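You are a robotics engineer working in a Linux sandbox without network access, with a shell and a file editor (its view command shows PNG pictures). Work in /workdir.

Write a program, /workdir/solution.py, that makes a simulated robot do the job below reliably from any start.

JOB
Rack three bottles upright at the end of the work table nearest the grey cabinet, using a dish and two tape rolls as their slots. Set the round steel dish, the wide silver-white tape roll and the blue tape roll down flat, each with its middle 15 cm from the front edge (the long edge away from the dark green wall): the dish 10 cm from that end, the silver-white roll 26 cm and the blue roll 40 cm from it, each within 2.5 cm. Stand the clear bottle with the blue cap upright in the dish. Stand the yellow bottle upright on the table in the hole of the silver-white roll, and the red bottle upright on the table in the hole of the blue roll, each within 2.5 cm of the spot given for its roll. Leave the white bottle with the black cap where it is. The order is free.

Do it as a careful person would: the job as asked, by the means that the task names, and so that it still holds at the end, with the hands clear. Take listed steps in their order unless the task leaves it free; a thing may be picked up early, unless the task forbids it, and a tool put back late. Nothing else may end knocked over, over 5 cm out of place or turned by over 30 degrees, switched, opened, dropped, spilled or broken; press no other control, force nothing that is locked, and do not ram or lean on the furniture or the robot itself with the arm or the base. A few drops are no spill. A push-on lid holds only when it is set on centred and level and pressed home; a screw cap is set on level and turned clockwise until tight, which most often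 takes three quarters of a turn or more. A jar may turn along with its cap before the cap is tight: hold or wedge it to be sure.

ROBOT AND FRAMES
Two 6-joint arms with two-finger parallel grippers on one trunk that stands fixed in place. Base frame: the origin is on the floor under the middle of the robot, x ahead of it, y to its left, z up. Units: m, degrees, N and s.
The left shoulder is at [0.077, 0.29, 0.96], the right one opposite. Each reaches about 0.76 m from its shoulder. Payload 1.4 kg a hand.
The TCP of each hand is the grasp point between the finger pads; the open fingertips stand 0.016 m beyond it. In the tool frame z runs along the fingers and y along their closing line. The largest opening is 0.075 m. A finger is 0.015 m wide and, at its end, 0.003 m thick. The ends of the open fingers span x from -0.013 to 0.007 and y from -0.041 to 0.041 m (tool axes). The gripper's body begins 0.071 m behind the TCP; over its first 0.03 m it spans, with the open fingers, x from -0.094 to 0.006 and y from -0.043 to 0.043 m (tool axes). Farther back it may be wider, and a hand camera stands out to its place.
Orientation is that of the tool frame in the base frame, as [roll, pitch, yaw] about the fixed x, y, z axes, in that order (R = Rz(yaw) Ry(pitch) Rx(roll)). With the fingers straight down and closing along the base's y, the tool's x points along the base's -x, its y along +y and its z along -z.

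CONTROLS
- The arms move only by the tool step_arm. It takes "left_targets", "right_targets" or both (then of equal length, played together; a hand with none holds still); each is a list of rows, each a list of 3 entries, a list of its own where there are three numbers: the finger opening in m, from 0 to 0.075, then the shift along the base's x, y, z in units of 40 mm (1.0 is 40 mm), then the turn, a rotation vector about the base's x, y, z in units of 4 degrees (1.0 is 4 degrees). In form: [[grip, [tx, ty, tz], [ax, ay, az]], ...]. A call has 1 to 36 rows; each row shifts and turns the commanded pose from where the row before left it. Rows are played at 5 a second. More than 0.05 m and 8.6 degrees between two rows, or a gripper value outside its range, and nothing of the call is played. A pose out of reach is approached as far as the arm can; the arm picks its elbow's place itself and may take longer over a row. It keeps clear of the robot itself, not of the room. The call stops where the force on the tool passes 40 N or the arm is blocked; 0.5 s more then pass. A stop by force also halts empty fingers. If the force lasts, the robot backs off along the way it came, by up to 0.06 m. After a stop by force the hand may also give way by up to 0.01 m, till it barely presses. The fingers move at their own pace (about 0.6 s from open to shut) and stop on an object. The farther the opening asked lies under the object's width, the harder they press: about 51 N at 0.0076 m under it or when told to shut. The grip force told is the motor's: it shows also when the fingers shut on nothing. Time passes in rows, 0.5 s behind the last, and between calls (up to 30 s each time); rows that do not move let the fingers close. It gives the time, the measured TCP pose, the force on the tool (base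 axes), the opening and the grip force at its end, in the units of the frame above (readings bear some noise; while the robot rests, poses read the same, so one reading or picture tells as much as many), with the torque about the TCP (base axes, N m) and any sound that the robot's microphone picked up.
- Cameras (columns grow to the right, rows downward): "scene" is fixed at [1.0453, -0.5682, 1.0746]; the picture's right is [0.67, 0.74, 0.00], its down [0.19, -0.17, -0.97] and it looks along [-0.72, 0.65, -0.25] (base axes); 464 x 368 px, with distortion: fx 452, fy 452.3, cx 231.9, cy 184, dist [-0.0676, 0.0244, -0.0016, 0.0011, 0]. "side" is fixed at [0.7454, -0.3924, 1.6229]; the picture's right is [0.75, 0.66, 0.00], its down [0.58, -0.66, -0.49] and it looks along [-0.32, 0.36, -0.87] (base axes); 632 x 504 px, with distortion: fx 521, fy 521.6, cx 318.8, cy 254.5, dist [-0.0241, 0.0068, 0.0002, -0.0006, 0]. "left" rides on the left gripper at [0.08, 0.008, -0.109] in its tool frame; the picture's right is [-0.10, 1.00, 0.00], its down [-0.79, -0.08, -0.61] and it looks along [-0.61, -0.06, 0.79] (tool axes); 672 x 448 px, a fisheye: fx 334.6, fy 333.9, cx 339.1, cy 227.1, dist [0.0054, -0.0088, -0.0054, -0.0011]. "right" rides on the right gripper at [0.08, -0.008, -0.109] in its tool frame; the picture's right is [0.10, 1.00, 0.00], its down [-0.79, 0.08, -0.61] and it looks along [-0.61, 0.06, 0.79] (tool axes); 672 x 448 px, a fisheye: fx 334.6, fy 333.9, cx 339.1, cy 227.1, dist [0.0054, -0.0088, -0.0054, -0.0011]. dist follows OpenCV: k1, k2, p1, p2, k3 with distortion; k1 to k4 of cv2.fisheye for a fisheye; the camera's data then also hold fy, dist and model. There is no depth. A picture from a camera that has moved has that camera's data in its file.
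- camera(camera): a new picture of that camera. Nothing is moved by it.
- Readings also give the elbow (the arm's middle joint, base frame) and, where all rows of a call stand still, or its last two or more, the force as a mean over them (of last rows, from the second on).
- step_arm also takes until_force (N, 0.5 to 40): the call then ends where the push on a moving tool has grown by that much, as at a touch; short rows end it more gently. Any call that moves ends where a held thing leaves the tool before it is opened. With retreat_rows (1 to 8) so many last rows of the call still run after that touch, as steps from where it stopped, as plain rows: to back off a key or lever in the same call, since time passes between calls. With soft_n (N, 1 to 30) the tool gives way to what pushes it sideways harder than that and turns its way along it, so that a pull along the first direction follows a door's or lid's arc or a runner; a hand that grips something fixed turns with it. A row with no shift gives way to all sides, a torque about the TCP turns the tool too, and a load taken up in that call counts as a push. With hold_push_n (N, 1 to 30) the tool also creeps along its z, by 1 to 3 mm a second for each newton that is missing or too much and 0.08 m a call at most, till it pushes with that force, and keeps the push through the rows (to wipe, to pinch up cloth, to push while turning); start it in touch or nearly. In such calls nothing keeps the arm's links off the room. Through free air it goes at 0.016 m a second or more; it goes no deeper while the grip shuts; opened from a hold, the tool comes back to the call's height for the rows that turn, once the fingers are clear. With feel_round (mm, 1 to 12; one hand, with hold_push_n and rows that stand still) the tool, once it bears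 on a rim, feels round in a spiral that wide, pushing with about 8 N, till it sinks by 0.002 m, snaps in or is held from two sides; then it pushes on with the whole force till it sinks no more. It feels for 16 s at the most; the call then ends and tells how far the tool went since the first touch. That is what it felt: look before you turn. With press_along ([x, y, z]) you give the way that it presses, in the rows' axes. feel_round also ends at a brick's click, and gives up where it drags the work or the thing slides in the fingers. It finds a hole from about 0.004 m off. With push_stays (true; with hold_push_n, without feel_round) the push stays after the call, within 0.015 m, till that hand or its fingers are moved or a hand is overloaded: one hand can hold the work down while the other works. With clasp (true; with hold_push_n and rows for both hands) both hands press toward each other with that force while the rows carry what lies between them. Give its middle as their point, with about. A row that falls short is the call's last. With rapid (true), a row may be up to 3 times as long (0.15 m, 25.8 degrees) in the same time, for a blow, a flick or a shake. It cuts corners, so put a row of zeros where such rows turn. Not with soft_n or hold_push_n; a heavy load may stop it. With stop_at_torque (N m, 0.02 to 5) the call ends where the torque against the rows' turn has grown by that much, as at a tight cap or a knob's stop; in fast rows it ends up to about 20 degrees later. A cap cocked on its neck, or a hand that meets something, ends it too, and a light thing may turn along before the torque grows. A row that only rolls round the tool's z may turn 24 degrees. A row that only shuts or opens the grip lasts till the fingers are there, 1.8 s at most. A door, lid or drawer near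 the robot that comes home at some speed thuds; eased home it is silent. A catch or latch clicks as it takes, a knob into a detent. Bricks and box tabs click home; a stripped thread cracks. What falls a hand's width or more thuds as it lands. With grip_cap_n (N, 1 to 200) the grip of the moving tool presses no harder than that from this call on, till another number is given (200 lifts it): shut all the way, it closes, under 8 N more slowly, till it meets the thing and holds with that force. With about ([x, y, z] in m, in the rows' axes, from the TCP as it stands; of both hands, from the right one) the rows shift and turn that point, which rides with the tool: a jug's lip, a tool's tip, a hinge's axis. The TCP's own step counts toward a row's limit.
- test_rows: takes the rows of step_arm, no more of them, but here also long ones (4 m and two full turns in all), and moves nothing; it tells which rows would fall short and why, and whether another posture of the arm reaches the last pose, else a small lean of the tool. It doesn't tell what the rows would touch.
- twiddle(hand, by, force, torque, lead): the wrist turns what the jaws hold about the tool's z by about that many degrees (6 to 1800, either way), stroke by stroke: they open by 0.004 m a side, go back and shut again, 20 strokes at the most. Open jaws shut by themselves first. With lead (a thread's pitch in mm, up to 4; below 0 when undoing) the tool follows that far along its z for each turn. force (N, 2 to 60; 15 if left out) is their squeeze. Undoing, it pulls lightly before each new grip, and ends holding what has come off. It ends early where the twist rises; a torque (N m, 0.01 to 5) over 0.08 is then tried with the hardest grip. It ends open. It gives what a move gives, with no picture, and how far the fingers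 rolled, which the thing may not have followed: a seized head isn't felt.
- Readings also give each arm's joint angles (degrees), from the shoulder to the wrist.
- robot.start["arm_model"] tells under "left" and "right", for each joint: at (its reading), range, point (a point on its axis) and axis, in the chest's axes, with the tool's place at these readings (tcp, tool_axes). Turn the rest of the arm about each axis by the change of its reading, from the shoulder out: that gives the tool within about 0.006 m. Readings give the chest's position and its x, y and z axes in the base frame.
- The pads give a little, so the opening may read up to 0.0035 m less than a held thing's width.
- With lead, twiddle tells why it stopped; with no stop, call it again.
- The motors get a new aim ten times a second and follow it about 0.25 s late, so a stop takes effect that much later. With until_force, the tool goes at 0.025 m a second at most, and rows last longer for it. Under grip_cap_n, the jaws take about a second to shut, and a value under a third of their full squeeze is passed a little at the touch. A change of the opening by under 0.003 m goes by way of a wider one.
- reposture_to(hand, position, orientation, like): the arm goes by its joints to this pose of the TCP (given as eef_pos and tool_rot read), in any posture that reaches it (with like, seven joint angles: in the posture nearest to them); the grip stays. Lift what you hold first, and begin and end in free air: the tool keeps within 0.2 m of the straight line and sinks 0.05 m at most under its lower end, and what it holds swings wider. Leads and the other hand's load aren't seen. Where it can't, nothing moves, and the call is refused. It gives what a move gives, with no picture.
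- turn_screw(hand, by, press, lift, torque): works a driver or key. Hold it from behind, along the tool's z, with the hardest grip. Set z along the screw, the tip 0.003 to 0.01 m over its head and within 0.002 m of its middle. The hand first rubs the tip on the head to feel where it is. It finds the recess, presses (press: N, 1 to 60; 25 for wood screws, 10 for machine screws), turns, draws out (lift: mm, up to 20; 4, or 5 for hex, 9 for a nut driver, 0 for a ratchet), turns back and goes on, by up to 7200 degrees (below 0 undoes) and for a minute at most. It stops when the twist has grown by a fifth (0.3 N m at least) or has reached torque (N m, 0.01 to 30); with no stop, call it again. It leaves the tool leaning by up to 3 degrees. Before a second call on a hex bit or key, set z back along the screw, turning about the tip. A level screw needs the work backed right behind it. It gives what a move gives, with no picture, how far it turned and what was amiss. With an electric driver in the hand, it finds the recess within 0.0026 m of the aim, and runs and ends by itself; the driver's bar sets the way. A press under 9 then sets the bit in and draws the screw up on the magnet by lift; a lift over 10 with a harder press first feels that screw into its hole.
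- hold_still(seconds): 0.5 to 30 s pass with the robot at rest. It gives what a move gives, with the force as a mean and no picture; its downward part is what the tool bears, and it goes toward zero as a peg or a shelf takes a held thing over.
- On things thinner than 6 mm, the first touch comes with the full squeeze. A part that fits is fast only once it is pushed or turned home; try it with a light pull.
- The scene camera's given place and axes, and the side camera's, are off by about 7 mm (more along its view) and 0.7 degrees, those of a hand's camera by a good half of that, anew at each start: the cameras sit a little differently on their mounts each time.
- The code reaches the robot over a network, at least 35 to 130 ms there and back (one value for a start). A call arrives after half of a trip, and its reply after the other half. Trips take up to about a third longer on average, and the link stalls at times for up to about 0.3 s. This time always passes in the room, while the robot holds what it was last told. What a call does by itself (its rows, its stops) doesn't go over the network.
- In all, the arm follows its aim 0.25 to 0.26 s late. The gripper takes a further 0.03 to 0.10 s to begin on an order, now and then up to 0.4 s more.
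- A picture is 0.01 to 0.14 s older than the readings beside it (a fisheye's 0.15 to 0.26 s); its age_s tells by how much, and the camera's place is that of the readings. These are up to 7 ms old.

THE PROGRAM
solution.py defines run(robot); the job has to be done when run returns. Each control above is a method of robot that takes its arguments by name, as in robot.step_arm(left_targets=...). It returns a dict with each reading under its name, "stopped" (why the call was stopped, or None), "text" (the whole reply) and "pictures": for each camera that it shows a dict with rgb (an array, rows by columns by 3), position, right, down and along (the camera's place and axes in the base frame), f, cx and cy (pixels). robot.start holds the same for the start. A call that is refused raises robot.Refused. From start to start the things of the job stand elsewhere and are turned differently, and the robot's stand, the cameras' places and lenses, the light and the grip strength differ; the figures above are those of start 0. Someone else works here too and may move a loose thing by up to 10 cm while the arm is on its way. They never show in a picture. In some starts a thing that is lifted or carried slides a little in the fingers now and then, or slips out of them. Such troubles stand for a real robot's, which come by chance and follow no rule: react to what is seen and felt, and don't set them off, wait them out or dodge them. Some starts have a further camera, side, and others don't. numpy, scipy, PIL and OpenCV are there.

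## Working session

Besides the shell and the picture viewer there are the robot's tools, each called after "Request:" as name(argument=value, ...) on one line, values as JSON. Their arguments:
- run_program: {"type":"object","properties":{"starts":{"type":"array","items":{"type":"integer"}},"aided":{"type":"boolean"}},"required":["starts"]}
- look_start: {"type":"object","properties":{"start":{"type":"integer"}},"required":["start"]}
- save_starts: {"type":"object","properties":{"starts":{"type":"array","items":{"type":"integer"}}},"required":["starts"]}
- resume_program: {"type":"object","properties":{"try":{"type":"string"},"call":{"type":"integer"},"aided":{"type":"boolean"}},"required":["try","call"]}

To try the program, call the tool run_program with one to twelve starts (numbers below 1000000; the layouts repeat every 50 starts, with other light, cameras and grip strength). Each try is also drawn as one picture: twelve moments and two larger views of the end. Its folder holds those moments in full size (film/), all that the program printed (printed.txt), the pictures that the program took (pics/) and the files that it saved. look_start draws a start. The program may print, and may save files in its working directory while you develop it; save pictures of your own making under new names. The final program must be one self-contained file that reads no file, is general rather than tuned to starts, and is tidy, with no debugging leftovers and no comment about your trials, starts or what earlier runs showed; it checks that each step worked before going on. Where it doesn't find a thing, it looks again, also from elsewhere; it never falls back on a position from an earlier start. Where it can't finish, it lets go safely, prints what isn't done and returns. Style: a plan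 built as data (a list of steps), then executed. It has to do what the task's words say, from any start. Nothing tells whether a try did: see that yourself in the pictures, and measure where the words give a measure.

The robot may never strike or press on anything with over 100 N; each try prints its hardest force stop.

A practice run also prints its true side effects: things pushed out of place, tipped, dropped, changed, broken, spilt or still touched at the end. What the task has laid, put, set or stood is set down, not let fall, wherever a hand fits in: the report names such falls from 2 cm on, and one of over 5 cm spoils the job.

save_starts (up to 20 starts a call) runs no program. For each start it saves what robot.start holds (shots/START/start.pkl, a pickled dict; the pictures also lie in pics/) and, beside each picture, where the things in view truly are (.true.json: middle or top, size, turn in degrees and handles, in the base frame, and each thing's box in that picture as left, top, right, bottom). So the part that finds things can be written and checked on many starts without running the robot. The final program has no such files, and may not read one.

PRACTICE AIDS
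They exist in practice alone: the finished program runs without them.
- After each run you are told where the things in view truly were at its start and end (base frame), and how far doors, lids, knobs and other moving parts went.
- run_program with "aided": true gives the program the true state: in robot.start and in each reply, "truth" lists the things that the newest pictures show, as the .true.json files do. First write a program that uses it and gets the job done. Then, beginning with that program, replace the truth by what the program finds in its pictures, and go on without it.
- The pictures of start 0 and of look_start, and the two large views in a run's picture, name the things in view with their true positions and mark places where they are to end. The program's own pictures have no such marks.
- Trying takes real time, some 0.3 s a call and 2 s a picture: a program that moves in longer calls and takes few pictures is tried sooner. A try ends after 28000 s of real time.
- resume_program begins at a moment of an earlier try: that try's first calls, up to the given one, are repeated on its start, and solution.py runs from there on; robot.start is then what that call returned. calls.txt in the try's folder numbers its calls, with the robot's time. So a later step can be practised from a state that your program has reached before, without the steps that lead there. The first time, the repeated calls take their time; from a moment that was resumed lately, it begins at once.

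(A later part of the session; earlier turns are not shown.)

Request:
run_program(starts=[0,1,2,3], aided=true)

```text
start 0: the program ran to its end; ended at 335 s after 181 calls; force stops 0; side effects: none; picture: runs/004_start0/film.png
truly, at the start (base frame, m): steel parts dish middle [0.565, -0.11, 0.781], turned -90.0 degrees; work table middle [0.88, -0.425, 0.38], turned -90.0 degrees; distilled water bottle middle [0.467, 0.173, 0.844], turned 33.0 degrees; stock parts dish top [0.565, -0.11, 0.774], turned -90.0 degrees; duct tape middle [0.45, -0.25, 0.784], turned -90.0 degrees; guitar polish bottle middle [0.443, 0.023, 0.824], turned 5.0 degrees; masking tape middle [0.58, -0.26, 0.772], turned -90.0 degrees; string cleaner bottle middle [0.44, -0.13, 0.824], turned -140.0 degrees; bottle cap middle [0.467, 0.173, 0.923], turned 33.0 degrees; bottle cap middle [0.443, 0.023, 0.883], turned 5.0 degrees; bottle cap middle [0.44, -0.13, 0.883], turned -140.0 degrees; bottle cap middle [0.5, -0.38, 0.883], turned -90.0 degrees; fret polish bottle middle [0.5, -0.38, 0.824], turned -90.0 degrees
truly, at the end (base frame, m): steel parts dish middle [0.531, 0.325, 0.781], turned -59.0 degrees; work table middle [0.88, -0.425, 0.38], turned -90.0 degrees; distilled water bottle middle [0.531, 0.325, 0.858], turned 49.0 degrees; stock parts dish top [0.531, 0.325, 0.774], turned -59.0 degrees; duct tape middle [0.533, 0.167, 0.784], turned -47.0 degrees; guitar polish bottle middle [0.536, 0.166, 0.824], turned -10.0 degrees; masking tape middle [0.534, 0.027, 0.772], turned -74.0 degrees; string cleaner bottle middle [0.539, 0.025, 0.824], turned -110.0 degrees; bottle cap middle [0.5, -0.38, 0.883], turned -90.0 degrees; fret polish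 bottle middle [0.5, -0.38, 0.824], turned -90.0 degrees; bottle cap middle [0.531, 0.325, 0.937], turned 49.0 degrees
truly, parts that move: tuner power button slides from 0 (shut) to 2 (open) mm: -0 at the start, -0 to -0 on the way, -0 at the end; winder chuck turns from 0 (shut) to 360 (open) degrees: -0 at the start, -0 to -0 on the way, -0 at the end; sanitiser lid turns from 0 (shut) to 100 (open) degrees: -0 at the start, -0 to -0 on the way, -0 at the end; sanitiser start button slides from 0 (shut) to 1 (open) mm: -0 at the start, -0 to -0 on the way, -0 at the end; capo lever turns from 0 (shut) to 30 (open) degrees: -0 at the start, -0 to -0 on the way, -0 at the end
0.62 e=-1,3,0 | cle 0.7/0.89 e=-1,2,0 | whi 0.8/0.69 e=-1,3,0 | sil 0.9/0.99 e=-1,2,0 | dis 0.9/0.81 e=-1,3,0 | tab 0.91
  163 t=302.2 l n=12 d=[  0.9   3.1 -92.8] p=[436.5  22.9 851.3] g=74.5/75.0 gf=0 F=[ 1.  -1.8  1.5] 
  164 LOOK left 0.3s blu 0.3/0.98 e=0,3,0 | yel 0.9/0.77 e=0,3,0 | cle 0.2/0.92 e=-1,2,0 | whi 0.2/0.90 e=-1,2,0 | sil 0.6/1.00 e=-1,2,0 | dis 0.6/0.89 e=0,3,0 | tab 0.98
  165 t=304.4 l n= 5 d=[-0.   1.7 -1.9] p=[437.   24.7 849. ] g=74.5/75.0 gf=0 F=[ 1.6 -1.9  1.7] 
  166 t=306.0 l n= 4 d=[0. 0. 0.] p=[436.3  25.7 847.5] g=43.2/0.0 gf=51 F=[-2.4  1.2  0.7] 
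  167 t=307.9 l n= 7 d=[-0.1  0.1 25. ] p=[433.7  27.8 862.4] g=43.2/0.0 gf=51 F=[-4.4  2.9 -3.1] 
  168 t=309.5 l n= 5 d=[ 2.5 -2.  10.1] p=[436.5  26.2 868.1] g=43.2/0.0 gf=51 F=[ 6.2 -5.  -1.5] 
  169 LOOK left 0.3s yel* 0.5/0.77 e=-2,2,1 tilt 0/1 | cle 0.3/0.94 e=-1,2,0 | whi 0.3/0.83 e=-1,2,0 | sil 0.9/1.00 e=-1,2,0 | dis 0.6/0.84 e=0,3,0 | tab 0.98
  170 t=314.8 l n=20 d=[ 90.3 143.8  51.2] p=[528.3 168.5 930.5] g=43.2/0.0 gf=51 F=[-4.9  0.9 -2.1] 
  171 LOOK left 0.3s blu 0.8/0.97 e=0,3,0 | yel* 0.5/0.80 e=-1,3,1 tilt 1/1 | red 1.0/0.78 e=-1,3,0 | cle 0.7/0.86 e=0,3,0 | whi 0.3/0.86 e=-1,2,0 | sil 0.8/0.97 e=-1,2,0 | dis 0.4/1.00 e=0,3,0 | tab 1.00
  172 t=316.9 l n= 6 d=[ -1.7   1.8 -12. ] p=[524.7 170.  907.1] g=43.2/0.0 gf=51 F=[ 6.2 -2.  -0.6] 
  173 t=318.7 l n= 6 d=[ 2.   0.3 12. ] p=[527.1 170.3 921.1] g=43.2/0.0 gf=51 F=[-3.2  0.6 -3.3] 
  174 t=322.3 l n=10 d=[  0.1  -0.1 -62.9] p=[526.4 170.3 857.3] g=43.2/0.0 gf=51 F=[ 7.7 -1.8 -0.3] 
  175 LOOK left 0.3s blu 0.8/0.97 e=0,3,0 | yel* 0.5/0.79 e=-3,3,1 tilt 0/0 | red 0.9/0.74 e=-1,2,0 | cle 0.5/0.98 e=0,2,0 | sil 0.7/0.94 e=-1,2,0 | dis 0.5/0.95 e=0,3,0 | tab 0.98
  176 t=324.5 l n= 6 d=[  1.9  -1.1 -16.5] p=[528.9 169.3 848.5] g=43.2/0.0 gf=51 F=[ 1.2 -0.5 -0.4] 
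  177 t=326.1 l n= 4 d=[0. 0. 0.] p=[529.  169.6 848.5] g=75.1/75.0 gf=0 F=[-1.2  0.2 -0.5] 
  178 LOOK left 0.3s blu 0.7/0.96 e=0,2,0 | yel 0.7/0.68 e=-1,2,0 | red 0.7/0.71 e=0,2,0 | cle 0.5/1.00 e=0,2,0 | sil 0.8/0.95 e=-1,2,0 | dis 0.5/0.93 e=0,3,0 | tab 1.00
  179 t=329.8 l n=14 d=[-0.1  0.1 93.1] p=[531.  170.1 937.2] g=75.1/75.0 gf=0 F=[ 8.5 -1.9  1.3] 
  180 LOOK left 0.3s blu 0.8/0.97 e=0,2,0 | yel 0.9/0.85 e=-1,2,0 | red 1.0/0.76 e=0,2,0 | cle 0.5/0.88 e=0,2,0 | whi 0.3/0.91 e=-1,1,0 | sil 0.6/0.94 e=-1,2,0 | dis 0.3/1.00 e=0,3,0 | tab 1.00
  181 t=335.4 l n=23 d=[-291.7  341.2   93.7] p=[ 240.6  509.6 1037.1] g=75.1/75.0 gf=0 F=[-1.6 -3.8 -3.2]

start 1: the program ran to its end; ended at 304 s after 163 calls; force stops 0; side effects: none; picture: runs/004_start1/film.png
truly, at the start (base frame, m): steel parts dish middle [0.515, -0.11, 0.781], turned -90.0 degrees; work table middle [0.83, -0.425, 0.38], turned -90.0 degrees; distilled water bottle middle [0.39, 0.124, 0.844], turned -106.0 degrees; stock parts dish top [0.515, -0.11, 0.774], turned -90.0 degrees; duct tape middle [0.4, -0.25, 0.784], turned -90.0 degrees; guitar polish bottle middle [0.377, 0.03, 0.824], turned 171.0 degrees; masking tape middle [0.53, -0.26, 0.772], turned -90.0 degrees; string cleaner bottle middle [0.354, -0.138, 0.824], turned -50.0 degrees; bottle cap middle [0.39, 0.124, 0.923], turned -106.0 degrees; bottle cap middle [0.377, 0.03, 0.883], turned 171.0 degrees; bottle cap middle [0.45, -0.38, 0.883], turned -90.0 degrees; fret polish bottle middle [0.45, -0.38, 0.824], turned -90.0 degrees; bottle cap middle [0.354, -0.138, 0.883], turned -50.0 degrees; bench tuner middle [0.66, 0.075, 0.777], turned -82.0 degrees; old string coil middle [0.65, 0.295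, 0.762], turned -90.0 degrees; old string coil middle [0.68, 0.195, 0.762], turned -90.0 degrees
truly, at the end (base frame, m): steel parts dish middle [0.485, 0.329, 0.781], turned -48.0 degrees; work table middle [0.83, -0.425, 0.38], turned -90.0 degrees; distilled water bottle middle [0.488, 0.328, 0.858], turned -76.0 degrees; stock parts dish top [0.485, 0.329, 0.774], turned -48.0 degrees; duct tape middle [0.481, 0.171, 0.784], turned -61.0 degrees; guitar polish bottle middle [0.484, 0.171, 0.824], turned 174.0 degrees; masking tape middle [0.479, 0.03, 0.772], turned -58.0 degrees; string cleaner bottle middle [0.481, 0.03, 0.824], turned -17.0 degrees; bottle cap middle [0.45, -0.38, 0.883], turned -90.0 degrees; bottle cap middle [0.488, 0.328, 0.937], turned -76.0 degrees; fret polish bottle middle [0.45, -0.38, 0.824], turned -90.0 degrees; bottle cap middle [0.484, 0.171, 0.883], turned 174.0 degrees
truly, parts that move: tuner power button slides from 0 (shut) to 2 (open) mm: -0 at the start, -0 to -0 on the way, -0 at the end; winder chuck turns from 0 (shut) to 360 (open) degrees: -0 at the start, -0 to -0 on the way, -0 at the end; sanitiser lid turns from 0 (shut) to 100 (open) degrees: -0 at the start, -0 to -0 on the way, -0 at the end; winder direction switch slides from -2 (shut) to 2 (open) mm: -2 at the start, -2 to -2 on the way, -2 at the end; capo lever turns from 0 (shut) to 30 (open) degrees: -0 at the start, -0 to -0 on the way, -0 at the end
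=[-1.7  0.7  1.6] 
  144 LOOK left 0.3s blu 0.1/1.00 e=0,3,0 | yel 0.9/0.78 e=0,3,0 | red 0.2/0.75 e=-1,3,0 | whi 1.0/0.61 e=0,2,0 | sil 0.9/1.00 e=-1,2,0 | dis 0.3/0.84 e=-1,2,0 | tab 0.99
  145 t=270.4 l n= 5 d=[-1.9 -0.  -2. ] p=[370.5  30.5 849.4] g=74.9/75.0 gf=0 F=[ 0.5 -0.7  1.2] 
  146 t=272.1 l n= 4 d=[0. 0. 0.] p=[369.5  30.6 846.9] g=42.7/0.0 gf=57 F=[ 2.3 -2.   1.6] 
  147 t=274.1 l n= 7 d=[-0.1  0.  25. ] p=[364.7  34.6 856.8] g=42.7/0.0 gf=56 F=[ 0.2  0.  -4.2] 
  148 t=275.9 l n= 6 d=[ 4.7 -4.  15.1] p=[368.9  31.5 870.9] g=42.7/0.0 gf=57 F=[-0.1 -0.2 -4.9] 
  149 LOOK left 0.3s blu 0.1/0.97 e=0,3,0 | yel* 0.5/0.86 e=0,2,2 tilt 1/0 | whi 1.0/0.64 e=0,2,0 | sil 1.0/0.99 e=-1,2,0 | dis 0.4/0.81 e=-1,2,0 | tab 0.98
  150 t=280.6 l n=17 d=[106.  138.7  47. ] p=[478.  169.3 929. ] g=42.7/0.0 gf=57 F=[ 3.2 -1.3  0.3] 
  151 LOOK left 0.4s blu 0.8/0.95 e=0,3,0 | yel* 0.5/0.84 e=-1,3,1 tilt 2/2 | red 0.9/0.74 e=0,3,0 | cle 0.6/0.84 e=-2,2,0 | whi 0.3/0.90 e=0,2,0 | sil 0.8/0.95 e=-1,2,0 | dis 0.4/1.00 e=-1,2,0 | tab 1.00
  152 t=282.8 l n= 6 d=[ -3.4   3.3 -12.2] p=[475.2 170.2 918.6] g=42.7/0.0 gf=57 F=[ 2.4 -0.6  0.7] 
  153 t=284.4 l n= 5 d=[-1.   2.7 -2. ] p=[474.1 172.2 915.3] g=42.7/0.0 gf=57 F=[ 0.5 -0.3 -0.8] 
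  154 t=287.8 l n= 9 d=[  0.1   0.7 -59.7] p=[475.1 172.1 860.2] g=42.7/0.0 gf=57 F=[-0.1  0.1  0.8] 
  155 LOOK left 0.3s blu 0.8/0.99 e=-1,3,0 | yel* 0.4/0.88 e=-2,2,4 tilt 0/1 | red 0.9/0.70 e=-1,2,0 | cle 0.5/0.93 e=-1,2,0 | sil 0.8/0.93 e=-1,2,0 | dis 0.4/0.93 e=-1,2,0 | tab 1.00
  156 t=289.8 l n= 5 d=[-0.6 -0.3 -6.6] p=[473.5 172.4 852.9] g=42.5/0.0 gf=55 F=[1.4 0.  0.5] 
  157 t=291.6 l n= 6 d=[  0.8  -0.2 -15. ] p=[475.1 171.9 845.2] g=42.5/0.0 gf=55 F=[-0.5  0.5  4.2] 
  158 t=293.6 l n= 4 d=[0. 0. 0.] p=[475.  172.2 845.7] g=74.4/75.0 gf=0 F=[ 0.9 -0.2  0.5] 
  159 LOOK left 0.3s blu 0.7/0.98 e=-1,2,0 | yel 0.7/0.66 e=-3,2,0 | red 0.6/0.84 e=-1,2,0 | cle 0.5/1.00 e=-1,2,0 | sil 0.8/0.93 e=-1,2,0 | dis 0.5/0.88 e=-1,2,0 | tab 1.00
  160 t=296.9 l n=12 d=[ 0.1 -0.1 93. ] p=[475.3 172.7 921.5] g=74.4/75.0 gf=0 F=[-2.1  0.7 -2.5] 
  161 t=298.7 l n= 6 d=[-0.4 -0.7 16.8] p=[476.2 172.  938.2] g=74.4/75.0 gf=0 F=[ 0.4 -0.2 -1.6] 
  162 LOOK left 0.4s blu 0.8/0.96 e=-1,2,0 | yel 0.9/0.83 e=-3,2,0 | red 0.9/0.73 e=-1,2,0 | cle 0.6/0.88 e=-2,2,0 | whi 0.4/0.88 e=-1,1,0 | sil 0.8/0.97 e=-1,2,0 | dis 0.4/1.00 e=-2,2,0 | tab 1.00
  163 t=303.8 l n=20 d=[-229.4  333.1   92. ] p=[ 245.7  504.7 1038.3] g=74.4/75.0 gf=0 F=[-2.3 -3.8 -4.2]

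start 2: the program ran to its end; ended at 170 s after 96 calls; force stops 0; side effects: none; picture: runs/004_start2/film.png
truly, at the start (base frame, m): steel parts dish middle [0.515, -0.06, 0.781], turned -90.0 degrees; work table middle [0.83, -0.375, 0.38], turned -90.0 degrees; distilled water bottle middle [0.379, 0.136, 0.844], turned -173.0 degrees; stock parts dish top [0.515, -0.06, 0.774], turned -90.0 degrees; duct tape middle [0.4, -0.2, 0.784], turned -90.0 degrees; guitar polish bottle middle [0.396, 0.055, 0.824], turned 71.0 degrees; masking tape middle [0.53, -0.21, 0.772], turned -90.0 degrees; string cleaner bottle middle [0.355, -0.096, 0.824], turned -143.0 degrees; bottle cap middle [0.379, 0.136, 0.923], turned -173.0 degrees; bottle cap middle [0.396, 0.055, 0.883], turned 71.0 degrees; bottle cap middle [0.355, -0.096, 0.883], turned -143.0 degrees; bottle cap middle [0.45, -0.33, 0.883], turned -90.0 degrees; fret polish bottle middle [0.45, -0.33, 0.824], turned -90.0 degrees; bench tuner middle [0.66, 0.125, 0.777], turned -82.0 degrees; tuner power button middle [0.689, 0.093, 0.795], slid to -0.0 (shut 0.0, open 0.002); old string coil middle [0.68, 0.245, 0.762], turned -90.0 degrees
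truly, at the end (base frame, m): steel parts dish middle [0.484, 0.375, 0.781], turned -4.0 degrees; work table middle [0.83, -0.375, 0.38], turned -90.0 degrees; distilled water bottle middle [0.485, 0.352, 0.858], turned -133.0 degrees; stock parts dish top [0.484, 0.375, 0.774], turned -4.0 degrees; duct tape middle [0.4, -0.2, 0.784], turned -90.0 degrees; guitar polish bottle middle [0.396, 0.055, 0.824], turned 71.0 degrees; masking tape middle [0.485, 0.079, 0.772], turned -56.0 degrees; string cleaner bottle middle [0.355, -0.096, 0.824], turned -143.0 degrees; bottle cap middle [0.485, 0.352, 0.937], turned -133.0 degrees; bottle cap middle [0.45, -0.33, 0.883], turned -90.0 degrees; old string coil middle [0.65, 0.345, 0.762], turned -90.0 degrees; fret polish bottle middle [0.45, -0.33, 0.824], turned -90.0 degrees; old string coil middle [0.68, 0.245, 0.762], turned -90.0 degrees; bottle cap middle [0.396, 0.055, 0.883], turned 71.0 degrees; bench tuner middle [0.66, 0.125, 0.777], turned -82.0 degrees; string packet middle [0.785, 0.385, 0.763], turned -95.0 degrees
truly, parts that move: tuner power button slides from 0 (shut) to 2 (open) mm: -0 at the start, -0 to -0 on the way, -0 at the end; capo lever turns from 0 (shut) to 30 (open) degrees: -0 at the start, -0 to -0 on the way, -0 at the end; winder chuck turns from 0 (shut) to 360 (open) degrees: -0 at the start, -0 to -0 on the way, -0 at the end; sanitiser lid turns from 0 (shut) to 100 (open) degrees: -0 at the start, -0 to -0 on the way, -0 at the end; sanitiser start button slides from 0 (shut) to 1 (open) mm: -0 at the start, -0 to -0 on the way, -0 at the end
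p=[477.3 373.2 947.3] g=28.5/0.0 gf=51 F=[ 2.1  0.6 -4.4] 
   77 t=141.7 l n= 5 d=[1.5 0.5 2.6] p=[479.8 374.  952.7] g=28.5/0.0 gf=51 F=[-2.5 -0.3 -5.3] 
   78 t=143.6 l n= 6 d=[ -0.9  -0.3 -18.8] p=[479.4 373.5 939.1] g=28.5/0.0 gf=51 F=[ 3.8  0.9 -1.5] 
   79 t=145.3 l n= 4 d=[0. 0. 0.] p=[480.8 373.6 939.4] g=65.6/66.0 gf=0 F=[ 0.2 -0.2 -2.2] 
   80 LOOK left 0.7s blu 0.2/0.95 e=-2,3,1 | cle 0.9/0.57 e=-2,2,-1 tilt 0/2 | dis 0.4/0.98 e=-2,2,0 | tab 1.00
   81 t=148.5 l n= 9 d=[-0.2 -0.  56. ] p=[ 486.6  374.5 1003.4] g=65.6/66.0 gf=0 F=[-4.5 -0.4 -3.1] 
   82 t=150.0 l n= 5 d=[-5.8 -0.5 -7.6] p=[ 481.8  373.9 1002.2] g=65.6/66.0 gf=0 F=[-2.8 -0.9 -0.8] 
   83 LOOK left 0.2s blu 0.3/0.79 e=-2,3,1 | cle 0.8/0.85 e=-2,2,0 | dis 0.3/1.00 e=-2,2,0 | tab 1.00
the clear bottle is not seen where it was expected
STEP clear bottle left (0.15, 0.1) p19 y0 o66
   84 t=152.4 l n= 7 d=[-16.5 -20.7  -3.2] p=[464.9 355.5 992.3] g=65.6/66.0 gf=0 F=[6.6 1.4 2.2] 
   85 LOOK left 0.2s blu 1.0/0.80 e=-1,2,1 | cle 1.0/0.83 e=-1,2,0 | dis 0.5/1.00 e=-2,2,0 | tab 1.00
   86 t=154.5 l n= 5 d=[23.  -3.8 -8.9] p=[483.  351.5 987.1] g=65.6/66.0 gf=0 F=[-5.4  0.1 -1.7] 
   87 LOOK left 0.3s blu 0.9/0.81 e=-1,2,1 | cle 0.9/0.93 e=-1,2,0 | dis 0.4/1.00 e=-2,2,0 | tab 1.00
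   88 t=156.4 l n= 5 d=[ 5.1  0.  -0. ] p=[489.6 350.8 987. ] g=65.6/66.0 gf=0 F=[-1.3  0.2 -0.4] 
   89 t=159.3 l n= 8 d=[ -1.3   0.7 -45.2] p=[491.3 351.8 943.5] g=65.6/66.0 gf=0 F=[3.7 0.4 2.2] 
   90 LOOK left 0.2s blu 0.7/0.78 e=-1,2,1 | cle 0.9/0.91 e=-2,2,0 | dis 0.4/1.00 e=-2,2,0 | tab 1.00
   91 t=161.2 l n= 5 d=[-3.3  0.5 -6.1] p=[488.4 351.8 936.7] g=65.6/66.0 gf=0 F=[2.6 0.3 1.6] 
   92 t=162.9 l n= 4 d=[0. 0. 0.] p=[488.8 352.  936.7] g=28.5/0.0 gf=50 F=[-0.3  0.2  0.8] 
   93 t=164.9 l n= 7 d=[-0. -0. 25.] p=[485.4 351.3 953.1] g=28.2/0.0 gf=51 F=[-1.7 -0.2 -0.1] 
   94 t=166.5 l n= 5 d=[3.4 0.7 8.6] p=[484.8 350.9 956.2] g=28.2/0.0 gf=51 F=[ 0.3  0.7 -3.4] 
   95 LOOK left 0.4s blu 0.8/0.82 e=-1,2,1 | cle* 0.8/0.92 e=-2,1,0 tilt 1/0 | dis 0.4/0.97 e=-2,2,0 | tab 1.00
   96 t=169.6 l n=13 d=[ 2.5 23.7 49.2] p=[ 491.4  368.  1046.4] g=0.0/0.0 gf=37 F=[-2.9  0.  -1.9] STOP stopped in row 10 (left hand): the held thing left the tool; the commanded pose is now the measured one[stopped in row 10 (left hand): the held thing left the tool; the commanded pose is now the measured one]
the left arm stopped: stopped in row 10 (left hand): the held thing left the tool; the commanded pose is now the measured one

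start 3: the program ran to its end; ended at 291 s after 152 calls; force stops 0; side effects: none; picture: runs/004_start3/film.png
truly, at the start (base frame, m): steel parts dish middle [0.453, -0.09, 0.781], turned 3.0 degrees; work table middle [0.78, -0.425, 0.38], turned -90.0 degrees; distilled water bottle middle [0.319, 0.17, 0.844], turned 84.0 degrees; stock parts dish top [0.453, -0.09, 0.774], turned 3.0 degrees; duct tape middle [0.35, -0.25, 0.784], turned -90.0 degrees; guitar polish bottle middle [0.329, 0.0, 0.824], turned -50.0 degrees; masking tape middle [0.48, -0.26, 0.772], turned -90.0 degrees; string cleaner bottle middle [0.306, -0.134, 0.824], turned 140.0 degrees; bottle cap middle [0.319, 0.17, 0.923], turned 84.0 degrees; bottle cap middle [0.306, -0.134, 0.883], turned 140.0 degrees; bottle cap middle [0.329, 0.0, 0.883], turned -50.0 degrees; bottle cap middle [0.4, -0.38, 0.883], turned -90.0 degrees; fret polish bottle middle [0.4, -0.38, 0.824], turned -90.0 degrees; bench tuner middle [0.61, 0.075, 0.777], turned -82.0 degrees; tuner power button middle [0.639, 0.043, 0.795], slid to -0.0 (shut 0.0, open 0.002); old string coil middle [0.63, 0.195, 0.762], turned -90.0 degrees
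truly, at the end (base frame, m): steel parts dish middle [0.435, 0.329, 0.781], turned 64.0 degrees; work table middle [0.78, -0.425, 0.38], turned -90.0 degrees; distilled water bottle middle [0.433, 0.328, 0.858], turned 114.0 degrees; stock parts dish top [0.435, 0.329, 0.774], turned 64.0 degrees; duct tape middle [0.426, 0.174, 0.784], turned -27.0 degrees; guitar polish bottle middle [0.428, 0.174, 0.824], turned -5.0 degrees; masking tape middle [0.431, 0.031, 0.772], turned -51.0 degrees; string cleaner bottle middle [0.435, 0.029, 0.824], turned 170.0 degrees; bottle cap middle [0.433, 0.328, 0.937], turned 114.0 degrees; bottle cap middle [0.4, -0.38, 0.883], turned -90.0 degrees; fret polish bottle middle [0.4, -0.38, 0.824], turned -90.0 degrees; bottle cap middle [0.428, 0.174, 0.883], turned -5.0 degrees
truly, parts that move: tuner power button slides from 0 (shut) to 2 (open) mm: -0 at the start, -0 to -0 on the way, -0 at the end; capo lever turns from 0 (shut) to 30 (open) degrees: -0 at the start, -0 to -0 on the way, -0 at the end; winder chuck turns from 0 (shut) to 360 (open) degrees: -0 at the start, -0 to -0 on the way, -0 at the end; sanitiser lid turns from 0 (shut) to 100 (open) degrees: -0 at the start, -0 to -0 on the way, -0 at the end
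g=74.5/75.0 gf=0 F=[-0.   0.6  2.4] 
  133 LOOK left 0.3s blu 0.8/0.99 e=0,1,0 | yel 0.9/0.75 e=-1,1,0 | red 0.9/0.82 e=-1,1,0 | whi 0.2/0.86 e=0,2,0 | sil 0.2/0.97 e=-1,1,0 | tab 1.00
  134 t=258.5 l n=11 d=[ -1.9  -0.2 -83.4] p=[321.5  -4.4 855.7] g=74.5/75.0 gf=0 F=[0.5 0.3 1.9] 
  135 LOOK left 0.3s blu 0.7/0.97 e=0,1,0 | yel 0.9/0.79 e=-1,0,0 | red 0.7/0.83 e=-1,1,0 | sil 0.2/0.97 e=-1,1,0 | tab 1.00
  136 t=260.4 l n= 5 d=[-1.1 -0.4 -3.6] p=[320.4  -5.1 851.7] g=74.5/75.0 gf=0 F=[0.7 0.1 2. ] 
  137 t=262.0 l n= 4 d=[0. 0. 0.] p=[319.7  -4.6 849.8] g=42.1/0.0 gf=55 F=[-0.9  2.2  1.3] 
  138 t=264.0 l n= 7 d=[-0.2  0.2 25. ] p=[315.7   0.1 859.4] g=42.1/0.0 gf=55 F=[-0.1  1.2 -4.3] 
  139 t=265.8 l n= 6 d=[ 3.8 -4.5 15.4] p=[319.4  -4.9 874.7] g=42.1/0.0 gf=55 F=[ 1.1 -0.9 -3.3] 
  140 LOOK left 0.3s blu 0.8/0.98 e=0,1,0 | yel* 0.5/0.82 e=0,0,-1 tilt 1/0 | red 1.0/0.73 e=-1,1,0 | sil 0.2/0.97 e=-1,1,0 | tab 1.00
  141 t=270.8 l n=19 d=[ 99.1 173.7  50. ] p=[418.5 163.7 935.8] g=42.1/0.0 gf=55 F=[ 1.2 -1.2  0. ] 
  142 LOOK left 0.4s blu 0.8/0.96 e=-1,2,0 | yel* 0.5/0.82 e=-1,2,0 tilt 2/2 | red 1.0/0.74 e=-1,1,0 | cle 0.6/0.92 e=-2,2,0 | whi 0.5/0.81 e=0,1,0 | sil 0.8/0.97 e=-1,2,0 | dis 0.4/1.00 e=-2,2,0 | tab 1.00
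  143 t=273.1 l n= 6 d=[  0.    9.5 -14.7] p=[418.9 172.6 923.2] g=42.1/0.0 gf=55 F=[ 0.8 -1.   0.8] 
  144 t=276.8 l n=10 d=[ -0.1   0.4 -63.4] p=[419.5 173.2 860.6] g=42.1/0.0 gf=55 F=[-0.1 -0.6  0.4] 
  145 LOOK left 0.3s blu 0.8/0.98 e=-1,2,0 | yel* 0.5/0.88 e=-2,2,1 tilt 1/1 | red 0.9/0.73 e=-1,1,0 | cle 0.5/0.88 e=-2,2,0 | sil 0.7/0.98 e=-2,2,0 | dis 0.5/0.82 e=-2,2,0 | tab 0.98
  146 t=279.1 l n= 6 d=[  0.4  -0.6 -17.8] p=[420.3 172.7 847.1] g=42.1/0.0 gf=55 F=[-3.6  1.1  2.9] 
  147 t=281.1 l n= 4 d=[0. 0. 0.] p=[420.1 172.2 847.6] g=75.0/75.0 gf=0 F=[ 0.5 -0.4  0.4] 
  148 LOOK left 0.4s blu 0.5/0.99 e=-1,1,0 | yel 0.7/0.66 e=-3,2,0 | red 0.5/0.80 e=-1,1,0 | cle 0.5/0.95 e=-2,2,0 | sil 0.7/0.97 e=-2,1,0 | dis 0.5/0.80 e=-2,2,0 | tab 0.97
  149 t=284.6 l n=12 d=[-0.2  0.1 92.9] p=[419.5 173.2 925.9] g=75.0/75.0 gf=0 F=[-1.  -0.2 -2.8] 
  150 t=286.4 l n= 6 d=[ 0.2 -1.1 14.3] p=[419.7 173.3 939.9] g=75.0/75.0 gf=0 F=[-0.  -0.3 -1.9] 
  151 LOOK left 0.3s blu 0.8/0.96 e=-1,1,0 | yel 0.9/0.84 e=-2,2,0 | red 1.0/0.74 e=-1,1,0 | cle 0.8/0.83 e=-2,2,0 | whi 0.4/0.90 e=0,1,0 | sil 0.9/0.96 e=-2,1,0 | dis 0.4/0.97 e=-2,2,0 | tab 1.00
  152 t=291.4 l n=19 d=[-167.1  333.2   91.8] p=[ 253.9  505.  1039.3] g=75.0/75.0 gf=0 F=[-1.2 -2.8 -2.6]
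```

```bash
cd /workdir; cut -c1-230 runs/004_start2/printed.txt | sed -n 1,95p
```

```text
    0 LOOK scene 2.2s blu 0.8/0.89 | yel 0.8/0.79 | red 0.9/0.73 | cle 0.7/0.81 | whi 0.8/0.84 | sil 1.0/0.98 | dis 1.0/0.91 | tab 0.00
    0 LOOK side 0.2s blu 0.9/0.75 | yel 0.8/0.85 | red 0.7/0.71 | cle 0.7/0.99 | whi 1.0/0.86 | sil 0.9/0.97 | dis 1.0/0.80 | tab 0.00
    0 LOOK left 0.3s blu 0.7/0.68 e=-1,4,1 | yel 0.4/0.95 e=-1,4,0 | red 1.0/0.69 e=-1,4,0 | cle 1.0/0.96 e=-1,4,0 | whi 0.9/0.71 e=0,4,0 | sil 0.7/0.93 e=-1,4,0 | dis 0.4/0.84 e=-1,3,0 | tab 0.88
    0 LOOK right 0.8s blu 0.4/0.81 e=-1,4,1 | yel 0.3/0.94 e=-1,4,0 | red 0.9/0.86 e=-1,4,0 | cle 0.9/0.97 e=-1,4,0 | whi 0.9/0.82 e=-1,4,0 | sil 0.8/0.96 e=-1,4,0 | dis 0.9/0.87 e=-1,4,0 | tab 0.84
    1 t=  8.0 r n=19 d=[  -9.4 -415.     6.2] p=[ 246.5 -507.9 1032.2] g=74.9/75.0 gf=0 F=[-1.7  3.  -2.5] 
    2 t= 10.5 l n= 9 d=[ 11.2 113.4  55. ] p=[ 304.9  269.4 1026.2] g=74.9/75.0 gf=0 F=[-0.3 -0.9 -2.4] 
    3 LOOK left 0.4s blu 0.8/0.68 e=-1,3,1 | yel 0.8/0.54 e=0,3,0 | red 1.0/0.73 e=-1,3,0 | cle 1.0/0.98 e=-1,3,0 | whi 0.4/0.87 e=-1,3,0 | sil 0.7/0.94 e=-1,3,0 | dis 0.7/0.66 e=-1,3,0 | tab 0.82
    4 LOOK scene 0.2s blu 0.7/0.90 e=-1,3,1 | whi 0.8/0.84 e=0,3,0 | sil 0.4/0.97 e=-1,3,0 | dis 0.3/0.87 e=-2,3,0 | tab 1.00
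    5 LOOK side 0.3s blu 0.9/0.76 e=-1,3,1 | yel 0.8/0.85 e=0,3,0 | red 1.0/0.74 e=0,3,0 | cle 0.9/0.97 e=-1,3,0 | whi 1.0/0.88 e=0,3,0 | sil 0.9/0.99 e=-1,3,0 | dis 1.0/0.82 e=-2,2,0 | tab 0.85
STEP dish left (0.15, 0.1) p36 y-45 o36
    6 t= 15.0 l n=13 d=[183.8 -88.5 -27.8] p=[ 487.6  181.1 1004.3] g=35.8/36.0 gf=0 F=[-1.6 -0.8 -0.3] 
    7 LOOK left 0.3s blu 0.8/0.71 e=-1,3,1 | yel 0.3/0.59 e=-1,3,0 | red 0.7/0.62 e=0,3,0 | whi 0.9/0.79 e=0,3,0 | sil 0.7/1.00 e=-1,3,0 | dis 1.0/0.83 e=-1,3,0 | tab 0.00
    8 t= 18.9 l n=14 d=[  73.9 -181.6 -165.9] p=[564.2   1.  845.6] g=35.8/36.0 gf=0 F=[-2.7  1.5  1.5] 
    9 LOOK left 0.3s blu 0.5/0.90 e=-1,3,1 | whi 0.8/0.78 e=-1,3,0 | sil 0.5/1.00 e=0,3,0 | dis 0.8/0.78 e=-1,2,0 | tab 0.00
   10 t= 20.9 l n= 5 d=[-2.6 -4.6 -0.1] p=[562.4  -3.6 842.9] g=35.8/36.0 gf=0 F=[1.8 0.3 0.6] 
   11 t= 23.4 l n= 8 d=[ -1.2  -0.4 -36.1] p=[561.7  -5.  810.8] g=35.8/36.0 gf=0 F=[-1.4  0.9  2. ] 
   12 LOOK left 0.2s blu 0.1/0.95 e=-1,2,1 | whi 0.7/0.67 e=0,3,0 | sil 0.5/0.94 e=-1,3,0 | dis 0.9/0.76 e=-1,2,0 | tab 0.00
   13 t= 25.3 l n= 5 d=[-0.5  2.  -8.9] p=[560.9  -4.4 802.2] g=35.8/36.0 gf=0 F=[0.7 0.4 2.2] 
   14 t= 26.9 l n= 4 d=[0. 0. 0.] p=[561.4  -3.6 800.2] g=2.6/0.0 gf=51 F=[-3.4  1.6  2. ] 
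   15 t= 28.9 l n= 7 d=[-0. -0. 25.] p=[558.4  -0.4 801.3] g=2.6/0.0 gf=51 F=[ 1.8 -0.5 -3.4] 
   16 t= 30.8 l n= 7 d=[ 3.  -3.2 23.9] p=[553.8   3.2 808.7] g=2.6/0.0 gf=51 F=[-0.5  0.8 -5.7] 
   17 LOOK left 0.4s blu 0.1/0.47 e=-1,2,1 | whi 0.7/0.71 e=0,3,0 | sil 0.5/0.99 e=0,3,0 | dis* 0.8/0.84 e=0,5,0 tilt 2/3 | tab 0.00
   18 t= 38.7 l n=33 d=[-118.3  419.7   14.6] p=[428.3 410.4 841.1] g=2.6/0.0 gf=50 F=[ 0.5 -0.5  0.2] 
   19 LOOK left 0.3s dis* 0.8/0.88 e=-3,6,-3 tilt 3/2 | tab 0.83
   20 t= 40.8 l n= 6 d=[  3.7  13.8 -12.1] p=[427.9 423.4 827.2] g=2.6/0.0 gf=51 F=[-4.4 -3.  -1.4] 
   21 t= 42.4 l n= 5 d=[4.6 1.6 2.6] p=[434.2 425.5 830.4] g=2.6/0.0 gf=51 F=[-3.6 -2.1 -2.6] 
   22 t= 44.2 l n= 6 d=[ -1.6  -0.5 -13.7] p=[435.2 426.1 819.9] g=2.6/0.0 gf=51 F=[-0.6 -0.6 -0.3] 
   23 LOOK left 0.2s dis* 0.8/0.83 e=-3,6,-2 tilt 0/1 | tab 0.94
   24 t= 46.0 l n= 5 d=[-2.9 -1.6 -4.2] p=[433.1 424.6 816.1] g=2.6/0.0 gf=51 F=[0.6 0.2 0.5] 
   25 t= 47.8 l n= 6 d=[ -0.5   0.6 -16. ] p=[432.5 425.2 801.5] g=2.6/0.0 gf=52 F=[ 0.1 -0.4  0.8] 
   26 t= 49.4 l n= 4 d=[0. 0. 0.] p=[441.7 427.2 807.6] g=36.5/36.0 gf=0 F=[-0.2 -0.   0.2] 
   27 LOOK left 0.5s dis 0.8/0.81 e=-2,4,0 | tab 1.00
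   28 t= 52.4 l n= 9 d=[-0.1 -0.  50.2] p=[444.2 426.6 857. ] g=36.5/36.0 gf=0 F=[-0.4  0.1 -3.3] 
   29 LOOK left 0.2s dis 0.6/0.94 e=-1,3,0 | tab 1.00
STEP blue roll right (0.15, 0.4) p19 y0 o52
   30 t= 56.6 l n=17 d=[-206.7   80.7  172.2] p=[ 240.8  506.3 1032.8] g=36.5/36.0 gf=0 F=[-1.8 -3.8 -3.7] 
   31 t= 60.3 r n=15 d=[199.8 258.6 -28.2] p=[ 445.2 -252.9 1005.5] g=51.8/52.0 gf=0 F=[-4.5 -1.4 -2.4] 
   32 LOOK right 0.2s blu 1.0/0.96 e=-1,2,1 | yel 0.3/0.83 e=0,2,0 | red 0.3/0.83 e=-1,1,0 | whi 0.9/0.73 e=-1,2,0 | sil 0.3/1.00 e=-1,2,0 | dis 0.2/0.85 e=-1,3,0 | tab 0.98
   33 t= 63.5 r n=11 d=[  82.4   -1.4 -175.1] p=[ 529.3 -249.3  834.5] g=51.8/52.0 gf=0 F=[-3.7  0.1  0.9] 
   34 LOOK right 0.2s blu 0.9/0.98 e=-1,2,1 | whi 0.4/0.62 e=-2,2,0 | sil 0.2/1.00 e=-2,3,0 | tab 0.81
   35 t= 65.3 r n= 5 d=[-3.4 -6.8 -0. ] p=[ 527.1 -256.2  830.2] g=51.8/52.0 gf=0 F=[-2.5 -0.1  0.1] 
   36 t= 68.1 r n= 8 d=[ -1.4   0.1 -41.2] p=[ 527.7 -255.8  795. ] g=51.8/52.0 gf=0 F=[0.  0.1 1.9] 
   37 LOOK right 0.2s blu 0.8/0.97 e=-2,2,1 | whi 0.4/0.79 e=-2,2,0 | sil 0.3/0.97 e=-2,3,0 | tab 0.70
   38 t= 69.9 r n= 5 d=[ -2.1   0.3 -10.3] p=[ 525.3 -256.2  783.8] g=51.8/52.0 gf=0 F=[0.4 0.3 1.8] 
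   39 t= 71.5 r n= 4 d=[0. 0. 0.] p=[ 526.1 -256.5  783.1] g=18.6/0.0 gf=51 F=[-0.1  0.2  2.1] 
   40 t= 73.5 r n= 7 d=[-0.   0.  24.9] p=[ 515.7 -257.4  788.5] g=18.6/0.0 gf=51 F=[-0.1  0.4 -3.9] 
   41 t= 75.2 r n= 6 d=[10.4  0.9 19.5] p=[ 525.8 -257.1  809.4] g=18.6/0.0 gf=51 F=[-1.3  0.7 -2.9] 
   42 LOOK right 0.2s blu* 0.7/0.97 e=-2,2,1 tilt 1/1 | whi 0.4/0.75 e=-2,2,0 | sil 0.2/1.00 e=-2,3,0 | tab 0.78
   43 t= 82.8 r n=32 d=[-22.3 297.    0.1] p=[507.6  35.1 812.1] g=17.6/0.0 gf=51 F=[ 6.1  4.6 -1. ] 
   44 LOOK right 0.7s blu* 0.7/0.92 e=-4,2,1 tilt 3/2 | yel 0.4/0.75 e=-3,3,0 | dis 0.7/0.90 e=-2,2,0 | tab 0.00
   45 t= 85.3 r n= 6 d=[-4.4 11.1 11.3] p=[508.6  46.6 833.2] g=17.3/0.0 gf=51 F=[-8.5 -7.2 -1.4] 
   46 t= 86.9 r n= 5 d=[ -5.8  -1.3 -10. ] p=[501.7  45.9 822.9] g=17.3/0.0 gf=51 F=[-2.2 -2.2 -0.9] 
   47 t= 88.7 r n= 6 d=[  1.1  -0.6 -12.8] p=[500.   44.6 800.5] g=17.3/0.0 gf=51 F=[ 9.2  7.1 -1.1] 
   48 LOOK right 0.2s blu* 0.7/0.92 e=-3,3,1 tilt 1/1 | yel 0.5/0.77 e=-3,4,0 | dis 0.6/0.86 e=-2,2,0 | tab 0.00
   49 t= 90.6 r n= 5 d=[ 3.3  1.6 10.2] p=[506.4  48.8 817.3] g=17.3/0.0 gf=51 F=[ 4.2  3.  -0.3] 
   50 t= 92.2 r n= 5 d=[-3.9 -3.4 -6.9] p=[501.3  44.8 814.1] g=17.3/0.0 gf=51 F=[-1.9 -1.5 -1.4] 
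   51 t= 93.7 r n= 5 d=[ 1.2  0.6 -3.7] p=[501.9  45.  809. ] g=17.3/0.0 gf=51 F=[ 3.5  2.7 -0.3] 
   52 t= 95.5 r n= 6 d=[  0.7   0.5 -14.6] p=[505.   47.1 799.4] g=17.6/0.0 gf=51 F=[7.9 5.9 2.1] 
   53 t= 97.1 r n= 4 d=[0. 0. 0.] p=[504.   47.9 799.3] g=51.5/52.0 gf=0 F=[1.  0.8 0.9] 
   54 LOOK right 0.2s blu 0.9/0.93 e=-4,3,1 | yel 0.4/0.80 e=-3,4,0 | dis 0.7/0.79 e=-2,2,0 | tab 0.00
   55 t= 99.8 r n= 9 d=[-0.2 -0.1 52.7] p=[504.5  48.2 853.3] g=51.5/52.0 gf=0 F=[-7.5 -5.9 -1. ] 
   56 LOOK right 0.3s blu 1.0/0.94 e=-3,4,1 | yel 0.5/0.81 e=-2,5,0 | dis 0.8/0.90 e=-2,2,0 | tab 0.00
STEP clear bottle left (0.15, 0.1) p19 y-30 o66
   57 t=107.2 r n=32 d=[-254.6 -560.9  178.8] p=[ 248.2 -512.1 1027.8] g=51.5/52.0 gf=0 F=[-1.9  3.7 -3.5] 
   58 t=111.2 l n=17 d=[ 109.4 -353.4  -34.4] p=[347.7 157.5 999.4] g=66.6/66.0 gf=0 F=[-3.   2.  -1.8] 
   59 LOOK left 0.3s blu 0.3/1.00 e=-1,3,1 | yel 0.8/0.81 e=-1,3,0 | red 1.0/0.72 e=0,3,0 | cle 1.0/0.87 e=-1,3,0 | whi 0.9/0.80 e=0,2,0 | sil 0.7/0.96 e=-1,3,0 | dis 0.5/0.97 e=-2,3,0 | tab 0.82
   60 t=113.5 l n= 6 d=[ 25.2 -16.8 -30.2] p=[375.3 138.8 973.2] g=66.6/66.0 gf=0 F=[ 2.2 -0.8  2.3] 
   61 LOOK left 0.3s blu 0.3/1.00 e=-1,3,1 | yel 0.8/0.74 e=0,3,0 | red 1.0/0.76 e=0,3,0 | cle 0.8/0.88 e=-1,3,0 | whi 0.8/0.80 e=0,2,0 | sil 0.6/0.96 e=-1,3,0 | dis 0.4/0.90 e=-2,3,0 | tab 0.80
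   62 t=116.8 l n= 8 d=[ -2.7   1.7 -45.7] p=[371.4 139.6 928.4] g=66.6/66.0 gf=0 F=[ 0.7 -0.4  1.6] 
   63 LOOK left 0.3s blu 0.1/1.00 e=-1,3,1 | yel 0.5/0.66 e=0,3,0 | red 1.0/0.82 e=0,3,0 | cle 0.9/0.94 e=-1,3,0 | whi 0.7/0.70 e=0,2,0 | sil 0.6/0.95 e=-1,3,0 | dis 0.4/0.96 e=-2,3,0 | tab 0.91
   64 t=118.8 l n= 5 d=[ 1.5  1.5 -5.2] p=[372.9 140.3 922.7] g=66.6/66.0 gf=0 F=[ 0.2 -0.8  1.7] 
   65 t=120.6 l n= 4 d=[0. 0. 0.] p=[373.  140.3 922.6] g=28.5/0.0 gf=51 F=[-0.5 -0.   1. ] 
   66 t=122.5 l n= 7 d=[ 0. -0. 25.] p=[366.1 143.8 934. ] g=28.5/0.0 gf=51 F=[-4.   1.6 -5.6] 
   67 t=124.3 l n= 6 d=[ 6.9 -3.5 13.6] p=[373.  140.5 944.5] g=28.5/0.0 gf=51 F=[-2.7  0.6 -5.7] 
   68 LOOK left 0.4s yel 0.7/0.75 e=0,3,0 | red 1.0/0.79 e=0,3,0 | cle* 0.8/0.90 e=-1,4,0 tilt 1/2 | whi 0.8/0.76 e=0,2,0 | sil 0.6/0.95 e=-1,3,0 | dis 0.4/0.93 e=-2,3,0 | tab 0.87
   69 t=130.2 l n=23 d=[106.  233.5  44. ] p=[481.3 369.5 985.3] g=28.5/0.0 gf=52 F=[ 8.4  1.6 -0.7] 
   70 LOOK left 0.3s blu 0.3/0.83 e=-2,3,1 | cle* 0.8/0.77 e=-2,2,0 tilt 0/1 | dis 0.4/1.00 e=-2,2,0 | tab 1.00
   71 t=132.1 l n= 5 d=[-1.8  4.4  3.9] p=[479.1 372.9 987. ] g=28.5/0.0 gf=51 F=[ 0.6 -0.6 -4.7] 
   72 t=133.7 l n= 5 d=[0.4 1.2 2.7] p=[479.7 374.9 990.2] g=28.5/0.0 gf=51 F=[ 0.5 -0.4 -4.7] 
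   73 t=136.4 l n= 8 d=[ -0.   -0.8 -40.5] p=[479.7 374.6 954.3] g=28.5/0.0 gf=51 F=[ 5.4  0.8 -1.6] 
   74 LOOK left 0.5s blu 0.3/0.93 e=-2,3,1 | cle* 0.8/0.73 e=-1,2,0 tilt 0/1 | dis 0.4/0.97 e=-2,2,0 | tab 1.00
   75 t=138.6 l n= 5 d=[-1.1 -1.3 -4.8] p=[476.4 373.2 947.2] g=28.5/0.0 gf=50 F=[ 7.3  1.4 -1.7] 
   76 t=140.1 l n= 5 d=[2.4 0.5 2.7] p=[477.3 373.2 947.3] g=28.5/0.0 gf=51 F=[ 2.1  0.6 -4.4] 
   77 t=141.7 l n= 5 d=[1.5 0.5 2.6] p=[479.8 374.  952.7] g=28.5/0.0 gf=51 F=[-2.5 -0.3 -5.3] 
   78 t=143.6 l n= 6 d=[ -0.9  -0.3 -18.8] p=[479.4 373.5 939.1] g=28.5/0.0 gf=51 F=[ 3.8  0.9 -1.5] 
   79 t=145.3 l n= 4 d=[0. 0. 0.] p=[480.8 373.6 939.4] g=65.6/66.0 gf=0 F=[ 0.2 -0.2 -2.2] 
   80 LOOK left 0.7s blu 0.2/0.95 e=-2,3,1 | cle 0.9/0.57 e=-2,2,-1 tilt 0/2 | dis 0.4/0.98 e=-2,2,0 | tab 1.00
   81 t=148.5 l n= 9 d=[-0.2 -0.  56. ] p=[ 486.6  374.5 1003.4] g=65.6/66.0 gf=0 F=[-4.5 -0.4 -3.1] 
   82 t=150.0 l n= 5 d=[-5.8 -0.5 -7.6] p=[ 481.8  373.9 1002.2] g=65.6/66.0 gf=0 F=[-2.8 -0.9 -0.8] 
   83 LOOK left 0.2s blu 0.3/0.79 e=-2,3,1 | cle 0.8/0.85 e=-2,2,0 | dis 0.3/1.00 e=-2,2,0 | tab 1.00
the clear bottle is not seen where it was expected
STEP clear bottle left (0.15, 0.1) p19 y0 o66
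   84 t=152.4 l n= 7 d=[-16.5 -20.7  -3.2] p=[464.9 355.5 992.3] g=65.6/66.0 gf=0 F=[6.6 1.4 2.2] 
   85 LOOK left 0.2s blu 1.0/0.80 e=-1,2,1 | cle 1.0/0.83 e=-1,2,0 | dis 0.5/1.00 e=-2,2,0 | tab 1.00
   86 t=154.5 l n= 5 d=[23.  -3.8 -8.9] p=[483.  351.5 987.1] g=65.6/66.0 gf=0 F=[-5.4  0.1 -1.7] 
```

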